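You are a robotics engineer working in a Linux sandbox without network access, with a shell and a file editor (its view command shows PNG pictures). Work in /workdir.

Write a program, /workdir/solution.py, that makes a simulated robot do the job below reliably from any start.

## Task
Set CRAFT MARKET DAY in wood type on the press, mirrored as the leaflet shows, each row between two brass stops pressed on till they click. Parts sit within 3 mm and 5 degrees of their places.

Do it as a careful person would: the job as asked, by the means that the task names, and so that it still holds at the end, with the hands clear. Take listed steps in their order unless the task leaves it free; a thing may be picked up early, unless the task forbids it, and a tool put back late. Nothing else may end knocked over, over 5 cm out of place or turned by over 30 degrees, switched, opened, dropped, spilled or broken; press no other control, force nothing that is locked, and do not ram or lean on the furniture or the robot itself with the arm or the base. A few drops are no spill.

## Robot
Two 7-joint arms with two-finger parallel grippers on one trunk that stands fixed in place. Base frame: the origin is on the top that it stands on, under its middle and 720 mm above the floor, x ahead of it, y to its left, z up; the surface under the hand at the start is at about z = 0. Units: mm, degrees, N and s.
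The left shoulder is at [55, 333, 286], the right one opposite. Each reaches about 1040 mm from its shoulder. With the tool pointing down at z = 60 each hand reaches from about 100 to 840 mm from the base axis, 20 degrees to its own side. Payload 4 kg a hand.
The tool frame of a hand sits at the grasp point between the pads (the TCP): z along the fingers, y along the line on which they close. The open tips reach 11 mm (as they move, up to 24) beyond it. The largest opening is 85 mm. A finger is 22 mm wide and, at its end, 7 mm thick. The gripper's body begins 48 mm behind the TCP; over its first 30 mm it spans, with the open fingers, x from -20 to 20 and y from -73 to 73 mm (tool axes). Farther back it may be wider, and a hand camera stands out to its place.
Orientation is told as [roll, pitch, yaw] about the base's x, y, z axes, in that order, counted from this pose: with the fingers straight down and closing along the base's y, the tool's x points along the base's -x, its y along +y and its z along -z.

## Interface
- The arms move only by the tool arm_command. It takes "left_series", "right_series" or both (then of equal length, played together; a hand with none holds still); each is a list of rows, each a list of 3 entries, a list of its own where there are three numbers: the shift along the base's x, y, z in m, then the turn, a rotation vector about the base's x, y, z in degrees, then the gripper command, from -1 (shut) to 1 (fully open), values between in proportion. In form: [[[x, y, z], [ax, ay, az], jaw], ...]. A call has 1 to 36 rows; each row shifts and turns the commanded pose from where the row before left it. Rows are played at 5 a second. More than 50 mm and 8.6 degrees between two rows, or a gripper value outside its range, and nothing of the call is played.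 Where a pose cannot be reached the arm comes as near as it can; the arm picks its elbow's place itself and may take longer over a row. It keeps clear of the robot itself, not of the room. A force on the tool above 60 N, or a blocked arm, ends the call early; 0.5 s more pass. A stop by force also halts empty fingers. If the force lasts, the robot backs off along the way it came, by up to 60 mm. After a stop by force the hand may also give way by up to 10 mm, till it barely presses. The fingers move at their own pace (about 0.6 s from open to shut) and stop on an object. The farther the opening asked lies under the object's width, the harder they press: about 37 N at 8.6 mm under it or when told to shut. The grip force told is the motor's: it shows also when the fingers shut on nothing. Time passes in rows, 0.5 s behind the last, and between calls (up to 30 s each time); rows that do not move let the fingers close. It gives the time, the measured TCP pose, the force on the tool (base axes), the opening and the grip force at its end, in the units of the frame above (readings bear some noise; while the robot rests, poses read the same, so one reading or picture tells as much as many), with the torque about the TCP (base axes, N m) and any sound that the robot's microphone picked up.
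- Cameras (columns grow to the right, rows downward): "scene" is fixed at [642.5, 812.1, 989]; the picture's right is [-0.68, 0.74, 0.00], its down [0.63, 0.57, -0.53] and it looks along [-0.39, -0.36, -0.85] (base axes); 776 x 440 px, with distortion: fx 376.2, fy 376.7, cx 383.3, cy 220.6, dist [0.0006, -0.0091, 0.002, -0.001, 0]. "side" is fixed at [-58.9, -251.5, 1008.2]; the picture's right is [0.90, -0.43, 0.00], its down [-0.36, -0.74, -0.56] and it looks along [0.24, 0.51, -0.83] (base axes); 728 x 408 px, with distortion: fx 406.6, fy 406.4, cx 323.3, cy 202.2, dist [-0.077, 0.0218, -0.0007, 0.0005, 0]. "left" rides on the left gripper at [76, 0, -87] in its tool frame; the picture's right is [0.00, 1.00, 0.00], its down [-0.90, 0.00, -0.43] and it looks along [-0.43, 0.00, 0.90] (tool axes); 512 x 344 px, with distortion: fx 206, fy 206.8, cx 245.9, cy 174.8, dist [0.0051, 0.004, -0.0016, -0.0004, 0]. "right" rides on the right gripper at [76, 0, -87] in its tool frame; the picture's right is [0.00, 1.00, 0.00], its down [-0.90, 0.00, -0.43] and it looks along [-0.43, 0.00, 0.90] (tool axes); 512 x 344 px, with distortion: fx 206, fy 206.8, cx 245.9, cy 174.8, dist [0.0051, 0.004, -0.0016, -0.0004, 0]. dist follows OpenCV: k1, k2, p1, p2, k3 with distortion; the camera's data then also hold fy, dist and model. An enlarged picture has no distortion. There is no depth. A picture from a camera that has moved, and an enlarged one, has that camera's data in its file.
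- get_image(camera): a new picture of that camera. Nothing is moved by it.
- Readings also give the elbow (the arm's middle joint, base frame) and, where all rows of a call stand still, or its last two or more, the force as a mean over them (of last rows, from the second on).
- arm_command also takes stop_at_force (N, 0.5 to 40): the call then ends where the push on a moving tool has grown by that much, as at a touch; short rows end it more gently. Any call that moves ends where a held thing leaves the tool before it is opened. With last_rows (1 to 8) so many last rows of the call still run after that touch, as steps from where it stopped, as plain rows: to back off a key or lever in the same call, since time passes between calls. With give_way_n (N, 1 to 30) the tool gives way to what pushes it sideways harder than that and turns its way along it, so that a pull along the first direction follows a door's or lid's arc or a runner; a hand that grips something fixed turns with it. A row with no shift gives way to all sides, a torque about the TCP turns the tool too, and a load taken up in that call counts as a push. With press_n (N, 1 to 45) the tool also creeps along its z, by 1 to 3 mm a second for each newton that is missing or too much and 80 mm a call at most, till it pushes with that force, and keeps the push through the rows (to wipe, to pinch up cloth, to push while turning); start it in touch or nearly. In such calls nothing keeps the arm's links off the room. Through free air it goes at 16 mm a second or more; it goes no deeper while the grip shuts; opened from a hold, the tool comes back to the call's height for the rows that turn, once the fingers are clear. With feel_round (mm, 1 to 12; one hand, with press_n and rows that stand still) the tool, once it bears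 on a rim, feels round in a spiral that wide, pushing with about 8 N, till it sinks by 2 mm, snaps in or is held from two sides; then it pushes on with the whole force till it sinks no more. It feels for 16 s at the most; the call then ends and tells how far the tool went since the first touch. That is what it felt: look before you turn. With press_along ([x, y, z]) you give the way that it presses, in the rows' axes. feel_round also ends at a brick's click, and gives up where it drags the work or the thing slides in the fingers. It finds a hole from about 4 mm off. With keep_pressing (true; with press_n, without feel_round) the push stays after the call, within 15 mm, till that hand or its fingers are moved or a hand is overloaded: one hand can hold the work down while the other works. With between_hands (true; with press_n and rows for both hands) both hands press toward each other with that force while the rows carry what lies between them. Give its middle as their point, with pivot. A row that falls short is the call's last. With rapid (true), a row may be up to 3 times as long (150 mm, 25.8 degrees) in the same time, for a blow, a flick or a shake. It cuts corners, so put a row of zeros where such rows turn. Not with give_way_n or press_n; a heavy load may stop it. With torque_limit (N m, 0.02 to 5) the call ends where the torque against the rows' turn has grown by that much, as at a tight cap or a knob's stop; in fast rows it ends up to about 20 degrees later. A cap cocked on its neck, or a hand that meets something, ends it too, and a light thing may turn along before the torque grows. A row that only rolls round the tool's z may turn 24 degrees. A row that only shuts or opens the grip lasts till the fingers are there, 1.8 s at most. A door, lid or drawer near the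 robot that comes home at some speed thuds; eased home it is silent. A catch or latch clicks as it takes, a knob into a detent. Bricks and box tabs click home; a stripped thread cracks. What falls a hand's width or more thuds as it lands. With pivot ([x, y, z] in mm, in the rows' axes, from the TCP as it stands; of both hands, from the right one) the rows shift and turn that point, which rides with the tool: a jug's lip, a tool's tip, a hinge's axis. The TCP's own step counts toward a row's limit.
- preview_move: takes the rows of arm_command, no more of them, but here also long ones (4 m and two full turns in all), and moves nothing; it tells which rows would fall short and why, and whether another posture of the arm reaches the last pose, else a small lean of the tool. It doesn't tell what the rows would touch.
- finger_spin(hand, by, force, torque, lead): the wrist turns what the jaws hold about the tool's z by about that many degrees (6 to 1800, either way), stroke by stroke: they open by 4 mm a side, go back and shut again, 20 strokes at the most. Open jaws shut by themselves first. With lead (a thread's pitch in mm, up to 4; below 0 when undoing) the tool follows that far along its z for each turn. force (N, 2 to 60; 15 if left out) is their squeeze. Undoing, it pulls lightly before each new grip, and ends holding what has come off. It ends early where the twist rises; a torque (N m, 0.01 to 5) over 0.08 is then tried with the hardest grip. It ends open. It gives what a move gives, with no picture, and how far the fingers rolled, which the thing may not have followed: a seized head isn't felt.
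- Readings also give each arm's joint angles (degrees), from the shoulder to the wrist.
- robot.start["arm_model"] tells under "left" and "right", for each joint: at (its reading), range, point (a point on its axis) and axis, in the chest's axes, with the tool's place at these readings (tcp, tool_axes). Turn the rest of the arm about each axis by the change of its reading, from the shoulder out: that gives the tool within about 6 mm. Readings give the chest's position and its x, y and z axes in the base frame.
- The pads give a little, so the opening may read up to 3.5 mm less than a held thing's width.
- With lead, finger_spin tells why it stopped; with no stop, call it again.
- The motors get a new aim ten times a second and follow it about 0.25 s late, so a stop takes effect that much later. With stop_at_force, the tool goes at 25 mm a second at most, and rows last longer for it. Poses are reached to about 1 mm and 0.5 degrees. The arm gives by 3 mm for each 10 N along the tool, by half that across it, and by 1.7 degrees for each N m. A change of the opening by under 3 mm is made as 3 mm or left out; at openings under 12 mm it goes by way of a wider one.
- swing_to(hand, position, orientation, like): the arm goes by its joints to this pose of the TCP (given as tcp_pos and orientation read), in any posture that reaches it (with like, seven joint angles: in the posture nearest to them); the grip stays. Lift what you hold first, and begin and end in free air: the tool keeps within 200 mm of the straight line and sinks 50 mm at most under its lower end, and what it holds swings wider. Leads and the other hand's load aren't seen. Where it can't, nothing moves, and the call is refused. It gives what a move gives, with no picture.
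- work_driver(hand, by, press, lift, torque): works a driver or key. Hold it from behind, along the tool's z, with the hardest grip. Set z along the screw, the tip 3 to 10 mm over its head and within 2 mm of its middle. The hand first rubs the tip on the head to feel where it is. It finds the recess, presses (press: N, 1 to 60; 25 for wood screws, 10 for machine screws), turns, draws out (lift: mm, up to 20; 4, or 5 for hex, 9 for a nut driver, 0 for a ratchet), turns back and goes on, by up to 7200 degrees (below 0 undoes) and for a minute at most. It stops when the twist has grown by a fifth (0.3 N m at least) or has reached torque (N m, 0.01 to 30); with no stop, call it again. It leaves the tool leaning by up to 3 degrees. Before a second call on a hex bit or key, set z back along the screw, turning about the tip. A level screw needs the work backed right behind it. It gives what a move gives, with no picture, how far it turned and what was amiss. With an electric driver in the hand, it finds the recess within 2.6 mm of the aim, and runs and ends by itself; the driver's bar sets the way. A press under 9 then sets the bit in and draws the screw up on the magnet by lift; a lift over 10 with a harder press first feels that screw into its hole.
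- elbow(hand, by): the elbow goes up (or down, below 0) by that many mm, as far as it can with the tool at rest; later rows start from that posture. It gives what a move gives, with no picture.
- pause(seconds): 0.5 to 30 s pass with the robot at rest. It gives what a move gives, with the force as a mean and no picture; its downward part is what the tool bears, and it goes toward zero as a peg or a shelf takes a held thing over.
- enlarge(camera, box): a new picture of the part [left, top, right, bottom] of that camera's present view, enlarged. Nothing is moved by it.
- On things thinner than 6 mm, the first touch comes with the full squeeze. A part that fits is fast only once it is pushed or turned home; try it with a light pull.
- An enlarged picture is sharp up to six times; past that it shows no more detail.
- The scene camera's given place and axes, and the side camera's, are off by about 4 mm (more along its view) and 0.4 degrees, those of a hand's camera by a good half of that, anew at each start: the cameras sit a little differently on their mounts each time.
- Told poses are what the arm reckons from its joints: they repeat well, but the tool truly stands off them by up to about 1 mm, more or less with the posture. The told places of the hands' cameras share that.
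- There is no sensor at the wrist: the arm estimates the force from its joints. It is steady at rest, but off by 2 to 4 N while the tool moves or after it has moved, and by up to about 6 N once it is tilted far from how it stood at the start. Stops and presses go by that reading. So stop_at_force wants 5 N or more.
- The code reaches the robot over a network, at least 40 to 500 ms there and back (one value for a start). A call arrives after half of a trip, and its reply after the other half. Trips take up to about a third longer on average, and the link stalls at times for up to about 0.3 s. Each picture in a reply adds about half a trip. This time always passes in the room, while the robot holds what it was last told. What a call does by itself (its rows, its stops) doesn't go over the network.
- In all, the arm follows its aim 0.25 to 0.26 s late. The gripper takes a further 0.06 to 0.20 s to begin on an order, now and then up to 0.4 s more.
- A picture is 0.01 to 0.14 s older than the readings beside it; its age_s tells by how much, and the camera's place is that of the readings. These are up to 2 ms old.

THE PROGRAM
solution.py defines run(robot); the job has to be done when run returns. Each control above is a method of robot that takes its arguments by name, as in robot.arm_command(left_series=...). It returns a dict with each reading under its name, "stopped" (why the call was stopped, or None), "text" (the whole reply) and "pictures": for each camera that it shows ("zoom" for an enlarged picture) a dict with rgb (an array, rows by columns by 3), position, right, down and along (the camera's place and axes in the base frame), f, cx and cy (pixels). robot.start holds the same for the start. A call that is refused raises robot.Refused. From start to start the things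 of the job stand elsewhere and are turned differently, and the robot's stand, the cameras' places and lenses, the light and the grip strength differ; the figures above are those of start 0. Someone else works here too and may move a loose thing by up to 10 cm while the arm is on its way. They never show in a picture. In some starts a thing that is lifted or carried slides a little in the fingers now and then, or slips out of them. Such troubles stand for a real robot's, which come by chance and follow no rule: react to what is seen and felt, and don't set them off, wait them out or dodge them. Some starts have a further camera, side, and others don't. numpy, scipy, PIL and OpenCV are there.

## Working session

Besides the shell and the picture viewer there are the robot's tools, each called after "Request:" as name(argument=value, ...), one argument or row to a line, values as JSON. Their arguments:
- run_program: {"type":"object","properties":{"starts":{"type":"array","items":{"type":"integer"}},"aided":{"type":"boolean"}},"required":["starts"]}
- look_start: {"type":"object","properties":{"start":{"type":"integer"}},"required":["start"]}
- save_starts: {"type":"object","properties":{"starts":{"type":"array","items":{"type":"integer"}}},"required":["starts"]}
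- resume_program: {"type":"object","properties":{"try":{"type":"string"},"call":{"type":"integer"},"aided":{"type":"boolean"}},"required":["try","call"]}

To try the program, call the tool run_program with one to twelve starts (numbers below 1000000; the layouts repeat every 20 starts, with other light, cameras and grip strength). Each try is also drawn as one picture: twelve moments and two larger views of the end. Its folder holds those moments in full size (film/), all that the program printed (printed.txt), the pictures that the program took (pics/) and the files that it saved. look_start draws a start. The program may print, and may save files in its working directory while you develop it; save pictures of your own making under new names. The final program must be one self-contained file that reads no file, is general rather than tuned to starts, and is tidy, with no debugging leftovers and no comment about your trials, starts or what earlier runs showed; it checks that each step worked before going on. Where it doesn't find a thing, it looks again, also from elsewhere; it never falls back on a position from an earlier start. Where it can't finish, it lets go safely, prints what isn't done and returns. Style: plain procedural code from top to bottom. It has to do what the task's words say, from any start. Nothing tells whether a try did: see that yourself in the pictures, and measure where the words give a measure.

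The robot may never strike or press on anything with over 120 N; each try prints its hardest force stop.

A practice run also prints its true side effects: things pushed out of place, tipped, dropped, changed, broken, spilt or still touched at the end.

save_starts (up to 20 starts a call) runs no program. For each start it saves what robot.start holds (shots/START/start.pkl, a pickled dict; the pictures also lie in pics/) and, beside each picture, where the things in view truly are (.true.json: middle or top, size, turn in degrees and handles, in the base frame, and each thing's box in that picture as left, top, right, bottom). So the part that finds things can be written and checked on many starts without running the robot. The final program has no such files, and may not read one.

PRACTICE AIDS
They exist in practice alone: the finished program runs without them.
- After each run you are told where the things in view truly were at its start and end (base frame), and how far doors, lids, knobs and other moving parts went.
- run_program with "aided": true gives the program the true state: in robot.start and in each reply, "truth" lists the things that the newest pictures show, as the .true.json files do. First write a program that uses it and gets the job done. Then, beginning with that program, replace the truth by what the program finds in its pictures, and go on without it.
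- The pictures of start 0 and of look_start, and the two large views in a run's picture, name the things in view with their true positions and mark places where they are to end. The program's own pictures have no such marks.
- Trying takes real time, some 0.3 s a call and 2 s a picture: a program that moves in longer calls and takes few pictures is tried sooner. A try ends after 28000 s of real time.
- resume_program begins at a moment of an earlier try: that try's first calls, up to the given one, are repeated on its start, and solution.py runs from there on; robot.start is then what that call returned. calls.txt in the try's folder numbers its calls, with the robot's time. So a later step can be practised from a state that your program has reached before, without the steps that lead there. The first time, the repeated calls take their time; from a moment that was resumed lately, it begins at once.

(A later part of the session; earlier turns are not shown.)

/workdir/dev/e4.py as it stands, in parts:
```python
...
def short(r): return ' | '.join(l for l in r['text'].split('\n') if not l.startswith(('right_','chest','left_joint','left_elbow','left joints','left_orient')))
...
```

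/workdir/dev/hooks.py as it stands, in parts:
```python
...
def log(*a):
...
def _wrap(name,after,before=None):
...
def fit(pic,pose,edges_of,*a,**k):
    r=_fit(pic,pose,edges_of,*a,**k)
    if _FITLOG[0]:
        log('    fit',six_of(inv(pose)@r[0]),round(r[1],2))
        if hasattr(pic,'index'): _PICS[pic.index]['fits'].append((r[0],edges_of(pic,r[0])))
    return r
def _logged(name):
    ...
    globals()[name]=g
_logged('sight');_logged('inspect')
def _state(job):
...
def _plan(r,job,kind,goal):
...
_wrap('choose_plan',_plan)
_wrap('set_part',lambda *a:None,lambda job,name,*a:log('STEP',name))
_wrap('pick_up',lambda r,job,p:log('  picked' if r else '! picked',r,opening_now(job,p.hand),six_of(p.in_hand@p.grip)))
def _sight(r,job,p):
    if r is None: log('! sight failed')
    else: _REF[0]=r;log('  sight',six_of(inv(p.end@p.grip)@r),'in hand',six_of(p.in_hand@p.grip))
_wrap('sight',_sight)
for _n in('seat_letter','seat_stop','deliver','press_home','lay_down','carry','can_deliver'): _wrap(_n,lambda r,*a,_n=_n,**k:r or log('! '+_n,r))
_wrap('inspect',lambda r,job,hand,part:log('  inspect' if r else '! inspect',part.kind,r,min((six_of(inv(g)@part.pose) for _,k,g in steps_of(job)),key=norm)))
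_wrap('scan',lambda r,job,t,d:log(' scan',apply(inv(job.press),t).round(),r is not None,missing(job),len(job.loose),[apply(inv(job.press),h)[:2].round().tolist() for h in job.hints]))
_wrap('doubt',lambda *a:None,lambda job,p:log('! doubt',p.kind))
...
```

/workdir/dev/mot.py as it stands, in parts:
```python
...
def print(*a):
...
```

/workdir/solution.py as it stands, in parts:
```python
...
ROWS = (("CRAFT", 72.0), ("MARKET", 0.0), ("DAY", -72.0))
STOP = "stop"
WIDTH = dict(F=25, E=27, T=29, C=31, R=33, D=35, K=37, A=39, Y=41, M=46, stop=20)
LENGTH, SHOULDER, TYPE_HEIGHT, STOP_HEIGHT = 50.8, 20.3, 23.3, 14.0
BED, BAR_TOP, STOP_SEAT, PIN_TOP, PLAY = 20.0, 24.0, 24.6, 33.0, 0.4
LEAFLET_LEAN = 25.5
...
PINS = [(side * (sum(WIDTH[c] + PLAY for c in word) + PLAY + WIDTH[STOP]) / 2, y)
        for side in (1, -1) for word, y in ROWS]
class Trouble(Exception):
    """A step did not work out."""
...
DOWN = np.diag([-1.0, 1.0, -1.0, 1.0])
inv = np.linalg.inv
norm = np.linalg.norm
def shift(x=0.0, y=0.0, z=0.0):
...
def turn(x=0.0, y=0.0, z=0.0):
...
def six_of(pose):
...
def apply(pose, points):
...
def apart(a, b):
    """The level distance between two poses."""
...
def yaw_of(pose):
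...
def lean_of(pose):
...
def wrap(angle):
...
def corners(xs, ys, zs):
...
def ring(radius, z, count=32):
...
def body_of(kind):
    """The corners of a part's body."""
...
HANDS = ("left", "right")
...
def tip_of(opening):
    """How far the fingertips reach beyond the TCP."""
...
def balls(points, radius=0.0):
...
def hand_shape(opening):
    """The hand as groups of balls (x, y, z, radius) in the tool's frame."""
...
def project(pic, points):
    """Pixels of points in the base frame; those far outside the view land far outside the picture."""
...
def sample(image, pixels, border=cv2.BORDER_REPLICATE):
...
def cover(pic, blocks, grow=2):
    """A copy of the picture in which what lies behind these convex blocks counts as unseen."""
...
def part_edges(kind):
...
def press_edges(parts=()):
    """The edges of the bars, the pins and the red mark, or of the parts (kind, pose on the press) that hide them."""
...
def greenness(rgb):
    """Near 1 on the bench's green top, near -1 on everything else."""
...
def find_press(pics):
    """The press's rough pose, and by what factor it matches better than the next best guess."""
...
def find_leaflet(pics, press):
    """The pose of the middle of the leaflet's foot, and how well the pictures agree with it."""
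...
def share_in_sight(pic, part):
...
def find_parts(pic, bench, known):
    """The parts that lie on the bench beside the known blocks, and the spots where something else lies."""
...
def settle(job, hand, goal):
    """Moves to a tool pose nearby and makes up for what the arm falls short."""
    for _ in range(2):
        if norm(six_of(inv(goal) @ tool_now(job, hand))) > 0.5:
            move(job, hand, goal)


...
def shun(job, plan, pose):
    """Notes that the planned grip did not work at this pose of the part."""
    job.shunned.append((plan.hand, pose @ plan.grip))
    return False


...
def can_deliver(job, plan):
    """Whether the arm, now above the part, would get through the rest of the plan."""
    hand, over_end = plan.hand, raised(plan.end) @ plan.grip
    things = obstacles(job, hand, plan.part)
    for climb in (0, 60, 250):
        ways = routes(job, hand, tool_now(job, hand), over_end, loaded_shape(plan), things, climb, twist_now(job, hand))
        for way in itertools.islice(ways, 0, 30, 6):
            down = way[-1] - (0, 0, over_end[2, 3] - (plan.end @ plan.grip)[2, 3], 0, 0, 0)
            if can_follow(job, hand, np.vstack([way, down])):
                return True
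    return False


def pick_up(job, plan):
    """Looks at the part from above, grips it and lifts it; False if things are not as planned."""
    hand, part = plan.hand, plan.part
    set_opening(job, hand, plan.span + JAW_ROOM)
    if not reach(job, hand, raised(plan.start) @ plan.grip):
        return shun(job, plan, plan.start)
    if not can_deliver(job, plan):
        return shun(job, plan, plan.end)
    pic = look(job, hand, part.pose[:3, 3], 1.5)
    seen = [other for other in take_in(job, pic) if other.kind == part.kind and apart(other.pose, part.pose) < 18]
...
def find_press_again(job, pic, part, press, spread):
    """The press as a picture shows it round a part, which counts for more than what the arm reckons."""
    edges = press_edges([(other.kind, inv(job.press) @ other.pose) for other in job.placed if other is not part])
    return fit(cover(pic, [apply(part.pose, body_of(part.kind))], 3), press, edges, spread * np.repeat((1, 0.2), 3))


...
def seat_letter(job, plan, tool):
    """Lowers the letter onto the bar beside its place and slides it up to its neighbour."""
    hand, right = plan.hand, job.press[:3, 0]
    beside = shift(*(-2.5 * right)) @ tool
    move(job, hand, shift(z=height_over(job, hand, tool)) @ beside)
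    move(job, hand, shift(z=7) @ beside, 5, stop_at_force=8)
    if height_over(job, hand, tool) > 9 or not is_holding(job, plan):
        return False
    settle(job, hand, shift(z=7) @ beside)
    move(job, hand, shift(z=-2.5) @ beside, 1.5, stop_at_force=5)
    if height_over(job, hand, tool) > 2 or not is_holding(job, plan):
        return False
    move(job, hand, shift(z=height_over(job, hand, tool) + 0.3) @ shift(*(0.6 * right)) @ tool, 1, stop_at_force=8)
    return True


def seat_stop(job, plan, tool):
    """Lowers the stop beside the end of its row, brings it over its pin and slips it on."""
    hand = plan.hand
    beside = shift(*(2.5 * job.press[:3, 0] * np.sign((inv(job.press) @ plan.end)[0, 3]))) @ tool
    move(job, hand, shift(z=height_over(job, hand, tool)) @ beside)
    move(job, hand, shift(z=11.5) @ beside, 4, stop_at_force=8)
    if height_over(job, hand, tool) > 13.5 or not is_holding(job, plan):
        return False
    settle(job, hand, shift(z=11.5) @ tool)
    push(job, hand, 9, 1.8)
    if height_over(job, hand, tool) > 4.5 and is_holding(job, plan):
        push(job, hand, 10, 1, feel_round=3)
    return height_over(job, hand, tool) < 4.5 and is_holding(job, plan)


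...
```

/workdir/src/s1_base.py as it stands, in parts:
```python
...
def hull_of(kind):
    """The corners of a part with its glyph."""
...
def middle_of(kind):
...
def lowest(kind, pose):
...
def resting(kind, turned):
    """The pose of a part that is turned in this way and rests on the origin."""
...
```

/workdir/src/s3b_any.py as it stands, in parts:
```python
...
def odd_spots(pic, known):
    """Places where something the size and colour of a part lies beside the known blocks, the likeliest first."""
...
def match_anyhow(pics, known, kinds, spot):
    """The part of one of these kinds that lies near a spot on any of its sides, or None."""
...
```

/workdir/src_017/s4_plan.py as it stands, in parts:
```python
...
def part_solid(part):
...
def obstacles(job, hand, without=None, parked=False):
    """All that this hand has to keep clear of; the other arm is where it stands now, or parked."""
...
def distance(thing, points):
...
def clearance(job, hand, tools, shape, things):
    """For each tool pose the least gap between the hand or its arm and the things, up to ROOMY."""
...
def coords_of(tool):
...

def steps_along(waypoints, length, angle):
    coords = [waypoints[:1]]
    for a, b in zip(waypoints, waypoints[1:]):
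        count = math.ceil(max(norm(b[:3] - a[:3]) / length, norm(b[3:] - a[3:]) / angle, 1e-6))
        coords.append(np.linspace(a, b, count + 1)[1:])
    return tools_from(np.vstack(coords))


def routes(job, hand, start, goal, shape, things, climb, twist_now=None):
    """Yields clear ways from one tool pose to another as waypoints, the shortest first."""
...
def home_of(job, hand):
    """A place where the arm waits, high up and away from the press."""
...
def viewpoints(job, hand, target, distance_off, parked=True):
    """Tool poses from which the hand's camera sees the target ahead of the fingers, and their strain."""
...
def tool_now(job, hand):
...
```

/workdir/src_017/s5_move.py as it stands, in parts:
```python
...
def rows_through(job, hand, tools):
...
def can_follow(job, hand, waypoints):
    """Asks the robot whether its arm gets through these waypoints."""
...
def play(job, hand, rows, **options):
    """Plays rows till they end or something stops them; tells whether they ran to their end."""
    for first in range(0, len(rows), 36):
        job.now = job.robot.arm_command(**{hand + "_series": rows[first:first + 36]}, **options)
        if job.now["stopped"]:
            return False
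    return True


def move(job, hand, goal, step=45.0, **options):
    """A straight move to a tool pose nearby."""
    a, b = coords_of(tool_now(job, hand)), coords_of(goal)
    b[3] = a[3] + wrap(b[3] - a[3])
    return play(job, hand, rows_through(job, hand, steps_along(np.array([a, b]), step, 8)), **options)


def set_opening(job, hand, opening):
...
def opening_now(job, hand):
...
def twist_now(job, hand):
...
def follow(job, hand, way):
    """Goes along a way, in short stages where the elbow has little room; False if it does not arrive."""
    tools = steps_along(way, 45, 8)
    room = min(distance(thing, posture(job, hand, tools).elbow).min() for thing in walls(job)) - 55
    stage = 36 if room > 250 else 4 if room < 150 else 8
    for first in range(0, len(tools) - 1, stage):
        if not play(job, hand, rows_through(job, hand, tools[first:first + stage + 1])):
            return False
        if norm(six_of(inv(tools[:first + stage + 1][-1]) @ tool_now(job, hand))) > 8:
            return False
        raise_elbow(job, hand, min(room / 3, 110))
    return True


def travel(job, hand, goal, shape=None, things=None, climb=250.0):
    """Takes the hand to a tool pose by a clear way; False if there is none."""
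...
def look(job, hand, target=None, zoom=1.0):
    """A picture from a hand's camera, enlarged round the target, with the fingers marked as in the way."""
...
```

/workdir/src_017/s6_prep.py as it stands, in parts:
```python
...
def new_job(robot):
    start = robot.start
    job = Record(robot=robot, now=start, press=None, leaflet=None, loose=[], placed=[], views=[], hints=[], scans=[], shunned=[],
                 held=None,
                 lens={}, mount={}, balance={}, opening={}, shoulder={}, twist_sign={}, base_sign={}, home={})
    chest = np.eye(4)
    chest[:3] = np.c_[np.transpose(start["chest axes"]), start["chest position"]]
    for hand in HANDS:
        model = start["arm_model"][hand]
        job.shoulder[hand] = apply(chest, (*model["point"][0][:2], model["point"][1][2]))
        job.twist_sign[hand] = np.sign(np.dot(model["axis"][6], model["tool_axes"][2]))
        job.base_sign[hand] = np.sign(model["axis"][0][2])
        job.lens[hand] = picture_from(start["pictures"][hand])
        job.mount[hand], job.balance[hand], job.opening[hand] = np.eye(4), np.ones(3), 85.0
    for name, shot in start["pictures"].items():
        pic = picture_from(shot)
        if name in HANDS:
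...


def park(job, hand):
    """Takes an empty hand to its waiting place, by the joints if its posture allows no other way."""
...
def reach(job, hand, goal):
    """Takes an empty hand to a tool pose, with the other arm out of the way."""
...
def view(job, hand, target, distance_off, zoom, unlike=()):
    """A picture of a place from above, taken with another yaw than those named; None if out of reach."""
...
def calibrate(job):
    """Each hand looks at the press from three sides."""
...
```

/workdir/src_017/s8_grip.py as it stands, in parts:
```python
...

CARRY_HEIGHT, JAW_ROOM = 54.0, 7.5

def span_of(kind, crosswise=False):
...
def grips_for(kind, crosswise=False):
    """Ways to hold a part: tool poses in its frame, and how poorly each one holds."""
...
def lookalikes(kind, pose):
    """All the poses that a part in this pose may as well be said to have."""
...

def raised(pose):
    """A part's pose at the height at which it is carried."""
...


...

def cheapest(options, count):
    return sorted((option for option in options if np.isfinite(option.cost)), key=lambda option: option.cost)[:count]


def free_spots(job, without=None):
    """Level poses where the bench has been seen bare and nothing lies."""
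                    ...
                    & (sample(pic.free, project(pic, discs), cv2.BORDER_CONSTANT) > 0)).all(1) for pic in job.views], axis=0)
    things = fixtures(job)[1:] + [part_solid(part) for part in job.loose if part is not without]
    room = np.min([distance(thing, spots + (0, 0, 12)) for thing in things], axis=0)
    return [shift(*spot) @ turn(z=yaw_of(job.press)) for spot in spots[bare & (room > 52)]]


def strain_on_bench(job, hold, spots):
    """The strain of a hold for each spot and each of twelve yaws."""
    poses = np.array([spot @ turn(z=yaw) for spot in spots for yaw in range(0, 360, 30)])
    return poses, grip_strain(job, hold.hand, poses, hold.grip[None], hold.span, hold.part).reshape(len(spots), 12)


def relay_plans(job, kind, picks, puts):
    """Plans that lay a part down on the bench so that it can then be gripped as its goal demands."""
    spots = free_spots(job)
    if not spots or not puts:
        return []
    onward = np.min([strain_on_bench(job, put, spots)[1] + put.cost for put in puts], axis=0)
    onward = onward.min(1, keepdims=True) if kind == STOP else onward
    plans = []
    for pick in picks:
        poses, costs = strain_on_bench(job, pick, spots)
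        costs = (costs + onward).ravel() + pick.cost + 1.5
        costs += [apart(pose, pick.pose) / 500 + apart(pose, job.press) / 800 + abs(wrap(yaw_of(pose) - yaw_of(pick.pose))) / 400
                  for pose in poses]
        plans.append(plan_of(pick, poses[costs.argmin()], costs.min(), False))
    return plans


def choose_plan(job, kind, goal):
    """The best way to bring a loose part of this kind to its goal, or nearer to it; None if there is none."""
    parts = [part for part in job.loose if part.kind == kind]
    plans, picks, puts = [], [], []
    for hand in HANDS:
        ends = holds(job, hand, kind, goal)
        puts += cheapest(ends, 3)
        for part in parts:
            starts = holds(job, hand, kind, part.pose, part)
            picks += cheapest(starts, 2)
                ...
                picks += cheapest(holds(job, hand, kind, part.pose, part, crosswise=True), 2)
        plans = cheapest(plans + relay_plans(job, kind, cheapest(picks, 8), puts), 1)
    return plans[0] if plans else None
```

View /workdir/dev/a.png

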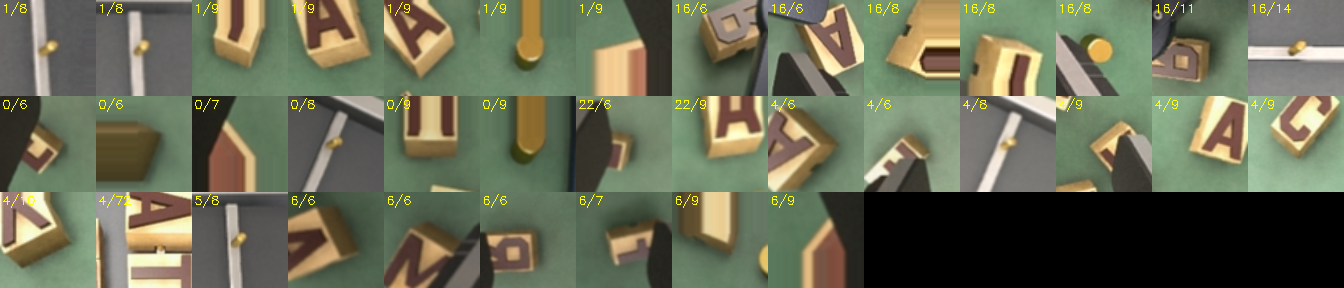

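```bash
cd /workdir; cat > src/s7_track.py <<'E'
# ---------------------------------------------------------------- keeping track of the parts

SURVEY = ((330, 110), (330, -120), (0, -200), (-340, -120), (-340, 70))
OUTSKIRTS = ((0, 0), (-480, 20), (500, 0), (250, -230), (-250, -230))
NEEDED = [STOP] * 6 + [kind for word, _ in ROWS for kind in word]


def leaflet_block(job):
    return apply(job.leaflet @ turn(x=-LEAFLET_LEAN), corners((-220, 220), (0, 5), (0, 305)))


def off_the_bench(job):
    """Blocks that hide the bench."""
    blocks = [apply(job.press, corners((-172, 172), (-118, 215), (0, 28))), leaflet_block(job),
              apply(job.press, np.vstack([corners((-169, 169), (140, 205), (0, 99)), corners((-167, 167), (172,), (144,))]))]
    return blocks + [apply(part.pose, hull_of(part.kind)) for part in job.placed + job.loose if lowest(part.kind, part.pose) > 12]


def known_blocks(job):
    """Blocks round all that is known to look like wood or brass."""
    pins = [apply(job.press @ shift(x, y), np.vstack([ring(5, BED, 8), ring(5, PIN_TOP + 2, 8)])) for x, y in PINS]
    return pins + [leaflet_block(job)] + [apply(part.pose, hull_of(part.kind)) for part in job.placed + job.loose]


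def centre_of(part):
    return (part.pose @ middle_of(part.kind))[:3, 3]


def coincide(a, b):
    return norm(centre_of(a) - centre_of(b)) < 16


def is_stray(part):
    """Whether a loose part lies in any other way than face up on the bench."""
    return lean_of(part.pose) > 7 or lowest(part.kind, part.pose) > 5


def forget(job, part):
    job.loose = [other for other in job.loose if not coincide(other, part)]


def is_gone(pic, part):
    """Whether the picture shows bare bench where the part should be."""
    pixels = project(pic, apply(part.pose, 0.6 * body_of(part.kind) + (0, 0, 4)))[None]
    seen = sample(pic.free, pixels, cv2.BORDER_CONSTANT) > 0
    return np.mean(seen & (greenness(sample(pic.rgb, pixels)) > 0)) > 0.4


def take_in(job, pic):
    """Brings the list of loose parts up to date with a picture; gives the parts that it shows."""
    parts = find_parts(pic, job.press, off_the_bench(job))
    for part in parts:
        part.range = norm(apply(inv(pic.pose), part.pose[:3, 3])) / part.share ** 2
        if not any(old.kind == part.kind and old.range < part.range and apart(old.pose, part.pose) < 5 for old in job.loose):
            forget(job, part)
            job.loose.append(part)
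    for old in list(job.loose):
        if not any(coincide(old, part) for part in parts) and is_gone(pic, old):
            forget(job, old)
            job.hints.insert(0, centre_of(old))
    job.hints = [spot for spot in odd_spots(pic, known_blocks(job)) + job.hints
                 if all(distance(part_solid(part), spot) > 12 for part in job.loose)]
    return parts


def missing(job):
    kinds = list(NEEDED)
    for part in job.placed + job.loose:
        if part.kind in kinds:
            kinds.remove(part.kind)
    return kinds


def scan(job, target, distance_off, zoom=1.3):
    """Looks at a place from a side from which it has not been scanned lately."""
    unlike = [yaw for place, yaw in job.scans if norm(place - target) < 90][-3:]
    costs = {hand: viewpoints(job, hand, target, distance_off)[1].min() + norm(target - job.shoulder[hand]) / 400
             for hand in HANDS}
    for hand in sorted(HANDS, key=costs.get):
        pic = view(job, hand, target, distance_off, zoom, unlike)
        if pic is not None:
            job.scans.append((target, coords_of(pic.tool)[3]))
            job.views.append(pic)
            take_in(job, pic)
            return pic
    return None


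def examine(job, spot):
    """Looks closely from three sides at something that may be a missing part."""
    kinds, pics = missing(job), []
    while kinds and missing(job) == kinds and len(pics) < 3:
        pics.append(scan(job, spot, 190, 2.2))
    pics = [pic for pic in pics if pic is not None]
    if len(pics) > 1 and missing(job) == kinds:
        part = match_anyhow(pics, known_blocks(job), kinds, spot)
        if part and not any(coincide(part, other) for other in job.loose + job.placed):
            job.loose.append(part)


def search(job, kinds, tries):
    """Scans the likely places, then the whole bench, till no part of these kinds is missing."""
    everywhere, visited = itertools.cycle(OUTSKIRTS + SURVEY), []
    for attempt in range(tries):
        if not set(kinds) & set(missing(job)):
            break
        hints = [spot for spot in job.hints if all(norm(spot - place) > 45 for place in visited)]
        if not hints or attempt % 4 == 3:
            scan(job, apply(job.press, (*next(everywhere), 20)), 320)
            continue
        target = np.r_[hints[0][:2], 20]
        job.hints = [spot for spot in job.hints if norm(spot - target) > 45]
        scan(job, target, 260)
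        for spot in [spot for spot in job.hints if norm(spot - target) < 45][:1]:
            examine(job, spot)
        visited.append(target)


def survey(job):
    for x, y in SURVEY:
        scan(job, apply(job.press, (x, y, 20)), 320)
    job.leaflet, _ = find_leaflet(job.views, job.press)
    search(job, NEEDED, 6)


def doubt(job, part):
    """Takes a part that is not as it seemed off the list and looks for it anew."""
    forget(job, part)
    job.hints.insert(0, centre_of(part))
    search(job, [part.kind], 8)
    return False


E
python3 - <<'E'
def sub(f,a,b,n=1):
    s=open(f).read();assert s.count(a)>=1,(f,a);open(f,'w').write(s.replace(a,b) if n==0 else s.replace(a,b,n))
f='/workdir/src/s5_move.py'
sub(f,'''        if job.now["stopped"]:
            return False
    return True


def move(job, hand, goal, step=45.0, **options):
    """A straight move to a tool pose nearby."""
    a, b = coords_of(tool_now(job, hand)), coords_of(goal)
    b[3] = a[3] + wrap(b[3] - a[3])
    return play(job, hand, rows_through(job, hand, steps_along(np.array([a, b]), step, 8)), **options)
''','''        job.clicks += "snap" in job.now["text"]
        if job.now["stopped"]:
            return False
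    return True


def straight_to(job, hand, goal):
    a, b = coords_of(tool_now(job, hand)), coords_of(goal)
    b[3] = a[3] + wrap(b[3] - a[3])
    return np.array([a, b])


def move(job, hand, goal, step=30.0, **options):
    """A straight move to a tool pose nearby."""
    return play(job, hand, rows_through(job, hand, steps_along(straight_to(job, hand, goal), step, 8)), **options)
''')
sub(f,"    tools = steps_along(way, 45, 8)\n","    tools = steps_along(way, 25 if job.held else 45, 8)\n")
f='/workdir/src/s6_prep.py'
sub(f,'''    job = Record(robot=robot, now=start, press=None, leaflet=None, loose=[], placed=[], views=[], hints=[], scans=[], shunned=[],
                 held=None,
''','''    job = Record(robot=robot, now=start, press=None, leaflet=None, held=None, clicks=0,
                 loose=[], placed=[], views=[], hints=[], scans=[], shunned=[],
''')
f='/workdir/src/s8_grip.py'
sub(f,"CARRY_HEIGHT, JAW_ROOM = 54.0, 7.5","CARRY_HEIGHT, JAW_ROOM = 61.0, 7.5")
s=open(f).read()
a=s.index('def raised(');b=s.index('def cheapest(')
s=s[:a]+'''def raised(kind, pose):
    """A part's pose at the height at which it is carried."""
    return shift(z=max(CARRY_HEIGHT - lowest(kind, pose), 30)) @ pose


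def grip_strain(job, hand, kind, pose, tools, span, without):
    """For each tool pose at a part: the strain of having the open hand there and above."""
    lift = (raised(kind, pose) - pose)[2, 3]
    cost = strain(job, hand, tools, hand_shape(round(span + JAW_ROOM)), obstacles(job, hand, without, parked=True),
                  (0, lift / 2, lift))
    for shunned_hand, tool in job.shunned:
        if shunned_hand == hand:
            unlike = norm(tools[:, :3, 3] - tool[:3, 3], axis=1) / 15 + norm(tools[:, :3, :3] - tool[:3, :3], axis=(1, 2)) * 4
            cost += 6 * np.exp(-unlike)
    return cost


def holds(job, hand, kind, pose, part=None, crosswise=False):
    """For each grip: the best of the poses that a part lying here may be said to have, and the cost."""
    (grips, poorness), span, poses = grips_for(kind, crosswise), span_of(kind, crosswise), lookalikes(kind, pose)
    costs = grip_strain(job, hand, kind, pose, (poses[:, None] @ grips).reshape(-1, 4, 4), span, part).reshape(len(poses), -1)
    return [Record(hand=hand, kind=kind, part=part, span=span, grip=grip, pose=poses[costs[:, k].argmin()], rest=np.eye(4),
                   strain=costs[:, k].min(), cost=costs[:, k].min() + poorness[k] + crosswise / 2)
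            for k, grip in enumerate(grips)]


def turning_holds(job, hand, part, crosswise):
    """Holds about a stray part's middle with which the hand can lay it on its foot, or else on a side."""
    kind, span = part.kind, span_of(part.kind, crosswise)
    depths = (4, 2, 0, -2) if kind == STOP else (7, 4, 1, -2)
    choices = list(itertools.product((0,) if kind == STOP else (0, 180), range(0, 360, 5), range(len(depths))))
    grips = np.array([middle_of(kind) @ turn(z=90 * crosswise + side) @ turn(y=angle) @ DOWN @ shift(z=depths[k] - tip_of(span))
                      for side, angle, k in choices])
    poses = lookalikes(kind, part.pose)
    tools = poses[:, None] @ grips
    costs = 3 * (1 + tools[..., 2, 2]) + 6 * tools[..., 2, 1] ** 2 + [0.4 * k for _, _, k in choices]
    fair = (tools[..., 2, 2] < -0.55) & (abs(tools[..., 2, 1]) < 0.65)
    costs[fair] += grip_strain(job, hand, kind, part.pose, tools[fair], span, part)
    costs[~fair] = np.inf
    found = []
    for angle in (0, 90, -90):
        rest = shift(z=3) @ resting(kind, turn(x=angle) if crosswise else turn(y=angle))
        ends = rest @ grips
        clear = (ends[:, 2, 2] < -0.55) & ((ends[:, 2] @ np.c_[hand_shape(round(span))[0][:, :3], np.ones(len(hand_shape(round(span))[0]))].T).min(1) > 2)
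        total = np.where(clear, costs.min(0) + 3 * (1 + ends[:, 2, 2]) + 6 * (angle != 0), np.inf)
        found += [Record(hand=hand, kind=kind, part=part, span=span, grip=grips[k], pose=poses[costs[:, k].argmin()], rest=rest,
                         cost=total[k]) for k in np.argsort(total)[:6:2]]
    return found


def plan_of(hold, end, cost, final):
    return Record(hand=hold.hand, kind=hold.kind, part=hold.part, span=hold.span, grip=hold.grip, rest=hold.rest,
                  start=hold.pose, end=end, cost=cost, final=final, in_hand=inv(hold.grip))


'''+s[b:]
a=s.index('def strain_on_bench(');b=s.index('def choose_plan(')
s=s[:a]+'''def strain_on_bench(job, hold, spots):
    """The part's poses at each spot and each of twelve yaws, and the strain of the hold there."""
    poses = np.array([spot @ turn(z=yaw) @ hold.rest for spot in spots for yaw in range(0, 360, 30)])
    return poses, grip_strain(job, hold.hand, hold.kind, poses[0], poses @ hold.grip, hold.span, hold.part)


def relay_plans(job, picks, puts=()):
    """Plans that lay a part down on the bench, where it can then be gripped with one of the holds in puts."""
    spots = free_spots(job)
    onward = np.min([strain_on_bench(job, put, spots)[1] + put.cost for put in puts], axis=0) if puts else 0
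    if puts and puts[0].kind == STOP:
        onward = np.repeat(onward.reshape(-1, 12).min(1), 12)
    plans = []
    for pick in picks:
        poses, costs = strain_on_bench(job, pick, spots)
        heading = coords_of(pick.pose @ pick.grip)[3]
        costs += onward + pick.cost + 1.5
        costs += [apart(pose, pick.pose) / 500 + apart(pose, job.press) / 800 + abs(wrap(yaw - heading)) / 400
                  for pose, yaw in zip(poses, headings(poses @ pick.grip))]
        plans.append(plan_of(pick, poses[costs.argmin()], costs.min(), False))
    return plans


def rescue_plan(job, part):
    """The best way to bring a stray part onto the bench or to turn it toward face up; None if there is none."""
    picks = [hold for hand in HANDS for crosswise in {False, part.kind != STOP}
             for hold in turning_holds(job, hand, part, crosswise)]
    plans = cheapest(relay_plans(job, cheapest(picks, 10)), 1)
    return plans[0] if plans else None


'''+s[b:]
s=s.replace("relay_plans(job, kind, cheapest(picks, 8), puts)","relay_plans(job, cheapest(picks, 8), puts)")
s=s.replace("        heading = coords_of(pick.pose @ pick.grip)[3]\n","        heading = headings(pick.pose @ pick.grip)\n")
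s=s.replace('''        ends = rest @ grips
        clear = (ends[:, 2, 2] < -0.55) & ((ends[:, 2] @ np.c_[hand_shape(round(span))[0][:, :3], np.ones(len(hand_shape(round(span))[0]))].T).min(1) > 2)
''','''        ends = rest @ grips
        tips = ends[:, 2, 3] + tip_of(span) * ends[:, 2, 2] - 11 * abs(ends[:, 2, 0])
        clear = (ends[:, 2, 2] < -0.55) & (tips > 2)
''')
s=s.replace('''def free_spots(job, without=None):''','''def free_spots(job):''').replace("[part_solid(part) for part in job.loose if part is not without]\n    room","[part_solid(part) for part in job.loose]\n    room")
s=s.replace('''    return [shift(*spot) @ turn(z=yaw_of(job.press)) for spot in spots[bare & (room > 52)]]''','''    if not np.any(bare & (room > 52)):
        raise Trouble("there is no room on the bench")
    return [shift(*spot) @ turn(z=yaw_of(job.press)) for spot in spots[bare & (room > 52)]]''')
open(f,'w').write(s)
sub('/workdir/src/s4_plan.py','''def steps_along(''','''def headings(tools):
    return np.degrees(np.arctan2(-tools[..., 0, 1], tools[..., 1, 1]))


def steps_along(''')
E
cat > src/s9_hand.py <<'E'
# ---------------------------------------------------------------- handling a part

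def settle(job, hand, goal):
    """Moves to a tool pose nearby and makes up for what the arm falls short."""
    for _ in range(2):
        if norm(six_of(inv(goal) @ tool_now(job, hand))) > 0.5:
            move(job, hand, goal)


def push(job, hand, force, seconds, **options):
    rows = rows_through(job, hand, [np.eye(4)] * round(5 * seconds + 1))
    return play(job, hand, rows, press_n=force, press_along=[0, 0, -1], **options)


def height_over(job, hand, tool):
    return tool_now(job, hand)[2, 3] - tool[2, 3]


def is_holding(job, plan):
    return opening_now(job, plan.hand) > 8


def shun(job, plan, pose):
    """Notes that the planned grip did not work at this pose of the part."""
    job.shunned.append((plan.hand, pose @ plan.grip))
    return False


def loaded_shape(plan):
    return hand_shape(round(plan.span)) + (balls(apply(plan.in_hand, hull_of(plan.kind))),)


def can_deliver(job, plan):
    """Whether the arm, now above the part, would get through the rest of the plan."""
    hand, over_end = plan.hand, raised(plan.kind, plan.end) @ plan.grip
    things = obstacles(job, hand, plan.part)
    for climb in (0, 60, 250):
        ways = routes(job, hand, tool_now(job, hand), over_end, loaded_shape(plan), things, climb, twist_now(job, hand))
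        for way in itertools.islice(ways, 0, 30, 6):
            down = way[-1] - (0, 0, over_end[2, 3] - (plan.end @ plan.grip)[2, 3], 0, 0, 0)
            if can_follow(job, hand, np.vstack([way, down])):
                return True
    return False


def see_again(job, pic, part):
    """The pose of a loose part in a picture from close by; None if it is not there."""
    for other in take_in(job, pic):
        if coincide(other, part):
            return other.pose if other.kind == part.kind and not is_stray(part) else None
    pose, share = fit(pic, part.pose, part_edges(part.kind), (1.5, 1.5, 1.5, 2, 2, 2), [(0, 3, 1), (1, 3, 1), (2, 3, 1)])
    return pose if share > 0.55 else None


def pick_up(job, plan):
    """Looks at the part from above, grips it and lifts it; False if things are not as planned."""
    hand, kind, part = plan.hand, plan.kind, plan.part
    set_opening(job, hand, plan.span + JAW_ROOM)
    if not reach(job, hand, raised(kind, plan.start) @ plan.grip):
        return shun(job, plan, plan.start)
    if not can_deliver(job, plan):
        return shun(job, plan, plan.end)
    pic = look(job, hand, centre_of(part), 1.5)
    pose = see_again(job, pic, part)
    if pose is None:
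        return doubt(job, part)
    start = pose @ inv(part.pose) @ plan.start
    forget(job, part)
    part = Record(kind=kind, pose=pose, range=0.0)
    job.loose.append(part)
    tool = pic.to_arm @ start @ plan.grip
    if norm(six_of(inv(plan.start) @ start)) > 10:
        return False
    if clearance(job, hand, tool[None], hand_shape(round(plan.span + JAW_ROOM)), obstacles(job, hand, part))[0] < 0:
        return shun(job, plan, plan.start)
    # The fingers come down within the plane of their pads.
    above = shift(*(28 * ((0, 0, 1) - tool[2, 1] * tool[:3, 1]))) @ tool
    move(job, hand, above)
    move(job, hand, tool, 5, stop_at_force=8)
    gripped = norm(six_of(inv(tool) @ tool_now(job, hand))) < 2.5
    if gripped:
        set_opening(job, hand, 0)
        gripped = -4 < opening_now(job, hand) - plan.span < 2.5
    if not gripped:
        set_opening(job, hand, plan.span + JAW_ROOM)
        move(job, hand, shift(z=15) @ above)
        shun(job, plan, plan.start)
        return doubt(job, part)
    plan.in_hand = inv(tool_now(job, hand)) @ pic.to_arm @ start
    plan.in_hand[1, 3] = inv(plan.grip)[1, 3]
    forget(job, part)
    job.held = plan
    move(job, hand, pic.to_arm @ raised(kind, start) @ plan.grip, 20)
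    return True


def let_go(job, plan, rise):
    set_opening(job, plan.hand, plan.span + JAW_ROOM)
    job.held = None
    move(job, plan.hand, shift(z=rise) @ tool_now(job, plan.hand))


def carry(job, plan, pose):
    """Takes the held part to above a pose, low over the bench if there is such a way."""
    for climb in (0, 60, 250):
        goal = raised(plan.kind, pose) @ plan.grip
        if is_holding(job, plan) and travel(job, plan.hand, goal, loaded_shape(plan), climb=climb):
            return is_holding(job, plan)
    return False


def lay_down(job, plan, pose):
    """Lays the held part on the bench; it may have slid in the fingers on the way."""
    hand, tool = plan.hand, pose @ plan.grip
    if not carry(job, plan, pose):
        return False
    move(job, hand, shift(z=30) @ tool)
    move(job, hand, shift(z=-8) @ tool, 3, stop_at_force=6)
    if not is_holding(job, plan):
        return False
    if height_over(job, hand, tool) > 22:
        move(job, hand, raised(plan.kind, pose) @ plan.grip)
        return False
    let_go(job, plan, 45)
    job.loose.append(Record(kind=plan.kind, pose=shift(z=-lowest(plan.kind, pose)) @ pose, range=np.inf))
    return True


def free_hand(job):
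    """Lays down what a hand still holds; tells whether there was nothing to lose or that worked."""
    plan = job.held
    if plan is None:
        return True
    hand, here = plan.hand, tool_now(job, plan.hand) @ inv(plan.grip)
    if is_holding(job, plan):
        move(job, hand, shift(z=max(CARRY_HEIGHT - lowest(plan.kind, here), 0)) @ tool_now(job, hand))
        poses, costs = strain_on_bench(job, plan, free_spots(job))
        costs += [apart(pose, here) / 200 for pose in poses]
        costs += abs(wrap(headings(poses @ plan.grip) - headings(tool_now(job, hand)))) / 200
        for index in np.argsort(costs)[:60:10]:
            if is_holding(job, plan) and lay_down(job, plan, poses[index]):
                return True
    if is_holding(job, plan):
        move(job, hand, shift(z=-lowest(plan.kind, tool_now(job, hand) @ inv(plan.grip))) @ tool_now(job, hand), 3, stop_at_force=6)
    job.hints.insert(0, tool_now(job, hand)[:3, 3])
    let_go(job, plan, 40)
    return False


# ---------------------------------------------------------------- setting a part on the press

def find_press_again(job, pic, part, press, spread):
    """The press as a picture shows it round a part, which counts for more than what the arm reckons."""
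    edges = press_edges([(other.kind, inv(job.press) @ other.pose) for other in job.placed if other is not part])
    return fit(cover(pic, [apply(part.pose, body_of(part.kind))], 3), press, edges, spread * np.repeat((1, 0.2), 3))


def find_held(pic, kind, expected):
    """The pose of the held part, which may have slid and swung between the pads, and its share of edges."""
    spread = (1.5, 1.5, 1, 1, 1, 0.01) if kind == STOP else (2, 1, 2, 0.5, 3, 0.5)
    search = [(0, 6, 1), (1, 2, 1), (2, 4, 1)] + ([] if kind == STOP else [(4, 8, 2)])
    best, most = fit(pic, expected, part_edges(kind), spread, search)
    if most < 0.75:
        for x, z, angle in itertools.product((0, -6, 6), (0, -7) if kind == STOP else (0, -7, -14), (0, -18, 18)):
            guess = expected @ shift(x, 0, z) @ middle_of(kind) @ turn(y=angle) @ inv(middle_of(kind))
            pose, share = fit(pic, guess, part_edges(kind), spread, search)
            if share > most + 0.1:
                best, most = pose, share
    return best, most


def sight(job, plan):
    """Finds the held part and the press from one place; gives the part's goal in the arm's reckoning, or None."""
    hand, kind = plan.hand, plan.kind
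    wide, close = look(job, hand), look(job, hand, (plan.end + tool_now(job, hand) @ plan.in_hand)[:3, 3] / 2, 2.2)
    pose, share = find_held(close, kind, close.tool @ plan.in_hand)
    press, press_share = find_press_again(job, wide, Record(kind=kind, pose=pose), job.press, 1.5)
    if share < 0.55 or press_share < 0.45:
        return None
    press, _ = find_press_again(job, close, Record(kind=kind, pose=pose), press, 0.4)
    plan.in_hand = inv(close.tool) @ pose
    return close.to_arm @ press @ inv(job.press) @ plan.end


def leeway(job, plan):
    """The sideways shift with which a part comes down clear of its neighbour in the row."""
    side = np.sign((inv(job.press) @ plan.end)[0, 3]) if plan.kind == STOP else -1
    lag = max((-(inv(part.goal) @ part.pose)[0, 3] for part in job.placed if apart(part.goal, plan.end) < 50), default=0)
    return shift(*(side * np.clip(2 + lag, 2.5, 6) * job.press[:3, 0]))


def seat_letter(job, plan, tool):
    """Lowers the letter onto the bar beside its place and slides it up to its neighbour."""
    hand, beside = plan.hand, leeway(job, plan) @ tool
    move(job, hand, shift(z=max(height_over(job, hand, tool) - 8, 30)) @ beside)
    move(job, hand, shift(z=7) @ beside, 5, stop_at_force=8)
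    if height_over(job, hand, tool) > 9 or not is_holding(job, plan):
        return False
    settle(job, hand, shift(z=7) @ beside)
    move(job, hand, shift(z=-2.5) @ beside, 1.5, stop_at_force=5)
    if height_over(job, hand, tool) > 2 or not is_holding(job, plan):
        return False
    move(job, hand, shift(z=height_over(job, hand, tool) + 0.3) @ shift(*(0.4 * job.press[:3, 0])) @ tool, 1, stop_at_force=8)
    return True


def seat_stop(job, plan, tool):
    """Lowers the stop beside the end of its row, brings it over its pin and slips it on."""
    hand, beside = plan.hand, leeway(job, plan) @ tool
    move(job, hand, shift(z=max(height_over(job, hand, tool) - 8, 26)) @ beside)
    move(job, hand, shift(z=11.5) @ beside, 4, stop_at_force=8)
    if height_over(job, hand, tool) > 13.5 or not is_holding(job, plan):
        return False
    settle(job, hand, shift(z=11.5) @ tool)
    push(job, hand, 9, 1.8)
    if height_over(job, hand, tool) > 4.5 and is_holding(job, plan):
        push(job, hand, 10, 1, feel_round=3)
    return height_over(job, hand, tool) < 4.5 and is_holding(job, plan)


def deliver(job, plan):
    """Carries the held part to its goal, seats it and lets go; gives its place in the arm's reckoning, or None."""
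    hand, seat = plan.hand, seat_stop if plan.kind == STOP else seat_letter
    if carry(job, plan, plan.end):
        over = tool_now(job, hand)
        for aside in (0, 0, 0.7, -0.7):
            place = sight(job, plan)
            if place is not None:
                tool = place @ shift(y=aside) @ inv(plan.in_hand)
                gap = clearance(job, hand, tool[None], hand_shape(round(plan.span)), obstacles(job, hand))[0]
                if gap < -1 or not can_follow(job, hand, straight_to(job, hand, tool)):
                    break
                if seat(job, plan, tool):
                    let_go(job, plan, 36)
                    return place
            if not is_holding(job, plan):
                break
            move(job, hand, shift(z=-height_over(job, hand, over)) @ tool_now(job, hand))
    if is_holding(job, plan):
        shun(job, plan, plan.end)
    return None


def press_home(job, part, place, first_hand, clicks):
    """Presses on the middle of a stop with shut fingers, in various ways till it clicks; tells whether it did."""
    choices = list(itertools.product((0, -20, 10, 20, 30, 40, 50), (0, -2, 2, -4, 4)))
    tips = np.array([shift(aside) @ turn(y=tilt) @ DOWN @ shift(11 * np.sign(tilt), 0, -tip_of(0)) for tilt, aside in choices])
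    top = shift(*place[:2, 3], STOP_SEAT + STOP_HEIGHT + 2) @ turn(z=yaw_of(place))
    tools = (lookalikes(STOP, top)[:, None] @ tips).reshape(-1, 4, 4)
    poorness = np.resize([(tilt / 25) ** 2 + (tilt != 0) + (aside / 2) ** 2 for tilt, aside in choices], len(tools))
    costs = {hand: strain(job, hand, tools, hand_shape(0), obstacles(job, hand, part, parked=True), (-2, 10)) + poorness
             + abs(wrap(headings(tools) - headings(tool_now(job, hand)))) / 90 + 3 * (hand != first_hand) for hand in HANDS}
    for _ in range(6):
        hand = min(HANDS, key=lambda hand: costs[hand].min())
        if job.clicks > clicks or not np.isfinite(costs[hand].min()):
            break
        tool = tools[costs[hand].argmin()]
        costs[hand] += 4 * np.exp(-abs(wrap(headings(tools) - headings(tool))) / 30)
        set_opening(job, hand, 0)
        if reach(job, hand, shift(z=5) @ tool):
            for force in (25, 35, 45):
                if job.clicks == clicks:
                    push(job, hand, force, 2)
            move(job, hand, shift(z=25) @ tool)
    return job.clicks > clicks


def in_place(job, pic, part):
    """Measures where a set letter lies; False if it is off or can't be made out."""
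    if share_in_sight(pic, part) < 0.7 or norm(centre_of(part) - pic.pose[:3, 3]) > 260:
        return False
    press, press_share = find_press_again(job, pic, part, job.press, 1.5)
    pose, share = fit(pic, press @ inv(job.press) @ part.pose, part_edges(part.kind), (2, 2, 1.5, 2, 2, 2),
                      [(0, 4, 1), (1, 2, 1), (2, 4, 1)])
    if share < 0.5 or press_share < 0.45:
        return False
    part.pose = job.press @ inv(press) @ pose
    return bool(np.all(abs(six_of(inv(part.goal) @ part.pose)) < (4, 2, 2.8, 3, 3, 3)))


def first_astray(job, parts, pic=None):
    """Looks over set letters, from several sides where in doubt; gives the first that is not in its place."""
    for part in parts:
        for distance_off in (170, 200, 180, None):
            if pic is not None and in_place(job, pic, part):
                break
            if distance_off is None:
                return part
            pic = scan(job, centre_of(part), distance_off, 1.5)
    return None


E
cat > src/sa_main.py <<'E'
# ---------------------------------------------------------------- the job

def steps_of(job):
    """The leaflet's steps: name, kind and goal of each part."""
    stops = [Record(name=f"the {'right' if x > 0 else 'left'} stop of {word}", kind=STOP, goal=job.press @ shift(x, y, STOP_SEAT))
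             for (x, y), (word, _) in zip(PINS, ROWS * 2)]
    letters = []
    for (word, y), (x, _) in zip(ROWS, PINS):
        x -= WIDTH[STOP] / 2 + PLAY
        for kind in word:
            letters.append(Record(name=f"the {kind} of {word}", kind=kind, goal=job.press @ shift(x - WIDTH[kind] / 2, y, BED)))
            x -= WIDTH[kind] + PLAY
    return stops[:3] + letters + stops[3:]


def open_steps(job):
    return [step for step in job.steps if all(step.name != part.name for part in job.placed)]


def set_letters(job):
    return [part for part in job.placed if part.kind != STOP]


def take_back(job, part):
    """Counts a part that is not in its place as loose again, and with it the letters that follow in its row."""
    for other in list(job.placed):
        x, y, _ = (inv(part.goal) @ other.goal)[:3, 3]
        if other is part or (other.kind != STOP and part.kind != STOP and abs(y) < 20 and x < 0):
            job.placed = [kept for kept in job.placed if kept is not other]
            job.loose.append(Record(kind=other.kind, pose=other.pose, range=np.inf))


def set_part(job, step, plan):
    """Sets the held part and checks that it sits."""
    clicks = job.clicks
    place = deliver(job, plan)
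    if place is None:
        job.checked = False
        return
    part = Record(**vars(step), pose=step.goal)
    job.placed.append(part)
    if step.kind == STOP:
        sits = press_home(job, part, place, plan.hand, clicks)
    else:
        sits = first_astray(job, [part], look(job, plan.hand, centre_of(part), 1.2)) is None
    if sits:
        job.shunned = []
    else:
        shun(job, plan, plan.end)
        take_back(job, part)


def work_on(job, step):
    """One move toward a step: putting a stray part right, laying the part down for a better grip, or setting it."""
    if all(part.kind != step.kind for part in job.loose):
        search(job, [step.kind], 14)
    strays = [part for part in job.loose if is_stray(part)]
    plan = rescue_plan(job, strays[0]) if strays else choose_plan(job, step.kind, step.goal)
    if plan is None:
        raise Trouble("a part that is needed can't be found or reached")
    if not pick_up(job, plan):
        return
    if plan.final:
        set_part(job, step, plan)
    elif not lay_down(job, plan, plan.end):
        shun(job, plan, plan.end)
    if not free_hand(job):
        job.checked = False
        search(job, [plan.kind], 14)


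def get_ready(job):
    job.press, _ = find_press(job.views)
    job.leaflet, _ = find_leaflet(job.views, job.press)
    for hand in HANDS:
        job.home[hand] = home_of(job, hand)
    calibrate(job)
    survey(job)
    job.steps = steps_of(job)


def set_type(job):
    tries = {step.name: 0 for step in job.steps}
    while open_steps(job):
        step = open_steps(job)[0]
        if not any(is_stray(part) for part in job.loose) and (not job.checked or (step is job.steps[-3] and not tries[step.name])):
            job.checked = True
            part = first_astray(job, set_letters(job))
            if part:
                take_back(job, part)
                continue
        tries[step.name] += 1
        if tries[step.name] > 25:
            raise Trouble(f"{step.name} does not go into its place")
        work_on(job, step)


def run(robot):
    job = new_job(robot)
    try:
        get_ready(job)
        set_type(job)
    except (Trouble, robot.Refused) as trouble:
        print("Gave up:", trouble)
        print("Not done:", ", ".join(step.name for step in open_steps(job)) or "the whole job")
    try:
        free_hand(job)
        for hand in HANDS:
            park(job, hand)
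    except (Trouble, robot.Refused) as trouble:
        print("The hands could not be taken away:", trouble)
E
sed -i 's/held=None, clicks=0,/held=None, clicks=0, checked=True, steps=[],/' src/s6_prep.py
python3 - <<'E'
f='/workdir/dev/hooks.py';s=open(f).read()
s=s.replace("_logged('sight');_logged('inspect')","_logged('sight');_logged('in_place');_logged('see_again2') if 0 else 0")
s=s.replace("    if _FITLOG[0]:\n","    if _FITLOG[0]:\n",1)
s=s.replace("_wrap('set_part',lambda *a:None,lambda job,name,*a:log('STEP',name))","""_wrap('work_on',lambda *a:None,lambda job,step:log('STEP',step.name))
def _resc(r,job,part):
    log('!stray',part.kind,six_of(inv(job.press)@part.pose).round(),'lean',round(lean_of(part.pose)),'low',round(lowest(part.kind,part.pose),1));_plan(r,job,part.kind,None)
_wrap('rescue_plan',_resc)
_ANY=[]
def _any(r,pics,known,kinds,spot):
    log('!match_any',kinds,apply(inv(_J[0].press),spot).round(),[p.index for p in pics],r and (r.kind,(r.pose@middle_of(r.kind))[:3,3].round(1),round(lean_of(r.pose)),round(r.share,2)))
    _ANY.append(([p.index for p in pics],known,kinds,spot,r));_pk.dump(_ANY,open('any.pkl','wb'))
    if r:
        for p in pics: _PICS[p.index]['fits'].append((r.pose,part_edges(r.kind)(p,r.pose)))
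_wrap('match_anyhow',_any)
_wrap('take_back',lambda r,job,part:log('! take_back',part.name))""")
s=s.replace("else: _REF[0]=r;log('  sight',six_of(inv(p.end@p.grip)@r),'in hand',six_of(p.in_hand@p.grip))","else: _REF[0]=r@inv(p.in_hand);d=six_of(p.in_hand@p.grip);log('! slid' if norm(d[:3])>4 or norm(d[3:])>4 else '  sight',six_of(inv(p.end)@r),'in hand',d)")
s=s.replace("lambda r,*a,_n=_n,**k:r or log('! '+_n,r))","lambda r,*a,_n=_n,**k:(r is None or r is False or r is np.False_) and log('! '+_n,r))")
import re
s=re.sub(r"_wrap\('inspect'.*\n","_wrap('in_place',lambda r,job,pic,part:log('  in_place',part.kind,r,six_of(inv(part.goal)@part.pose)))\n",s)
s=s.replace("lambda r,job,t,d:log(' scan'","lambda r,job,t,*d:log(' scan'")
s=s.replace("    if _FITLOG[0]:\n        log(","    if _FITLOG[0]:\n        if _FITLOG[0] is True: log(")
s=s.replace("_logged('sight');_logged('in_place');_logged('see_again2') if 0 else 0","""_logged('sight');_logged('in_place')
_fh=find_held
def find_held(pic,kind,e):
    _FITLOG[0]=False;r=_fh(pic,kind,e);_FITLOG[0]=True;log('    held',six_of(inv(e)@r[0]),round(r[1],2));_PICS[pic.index]['fits'].append((r[0],part_edges(kind)(pic,r[0])));return r""")
open(f,'w').write(s)
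E
./build.sh dev/hooks.py && python3 -m pyflakes solution.py 2>&1 | head
```

```text
1859 solution.py
python3.13: No module named pyflakes
```

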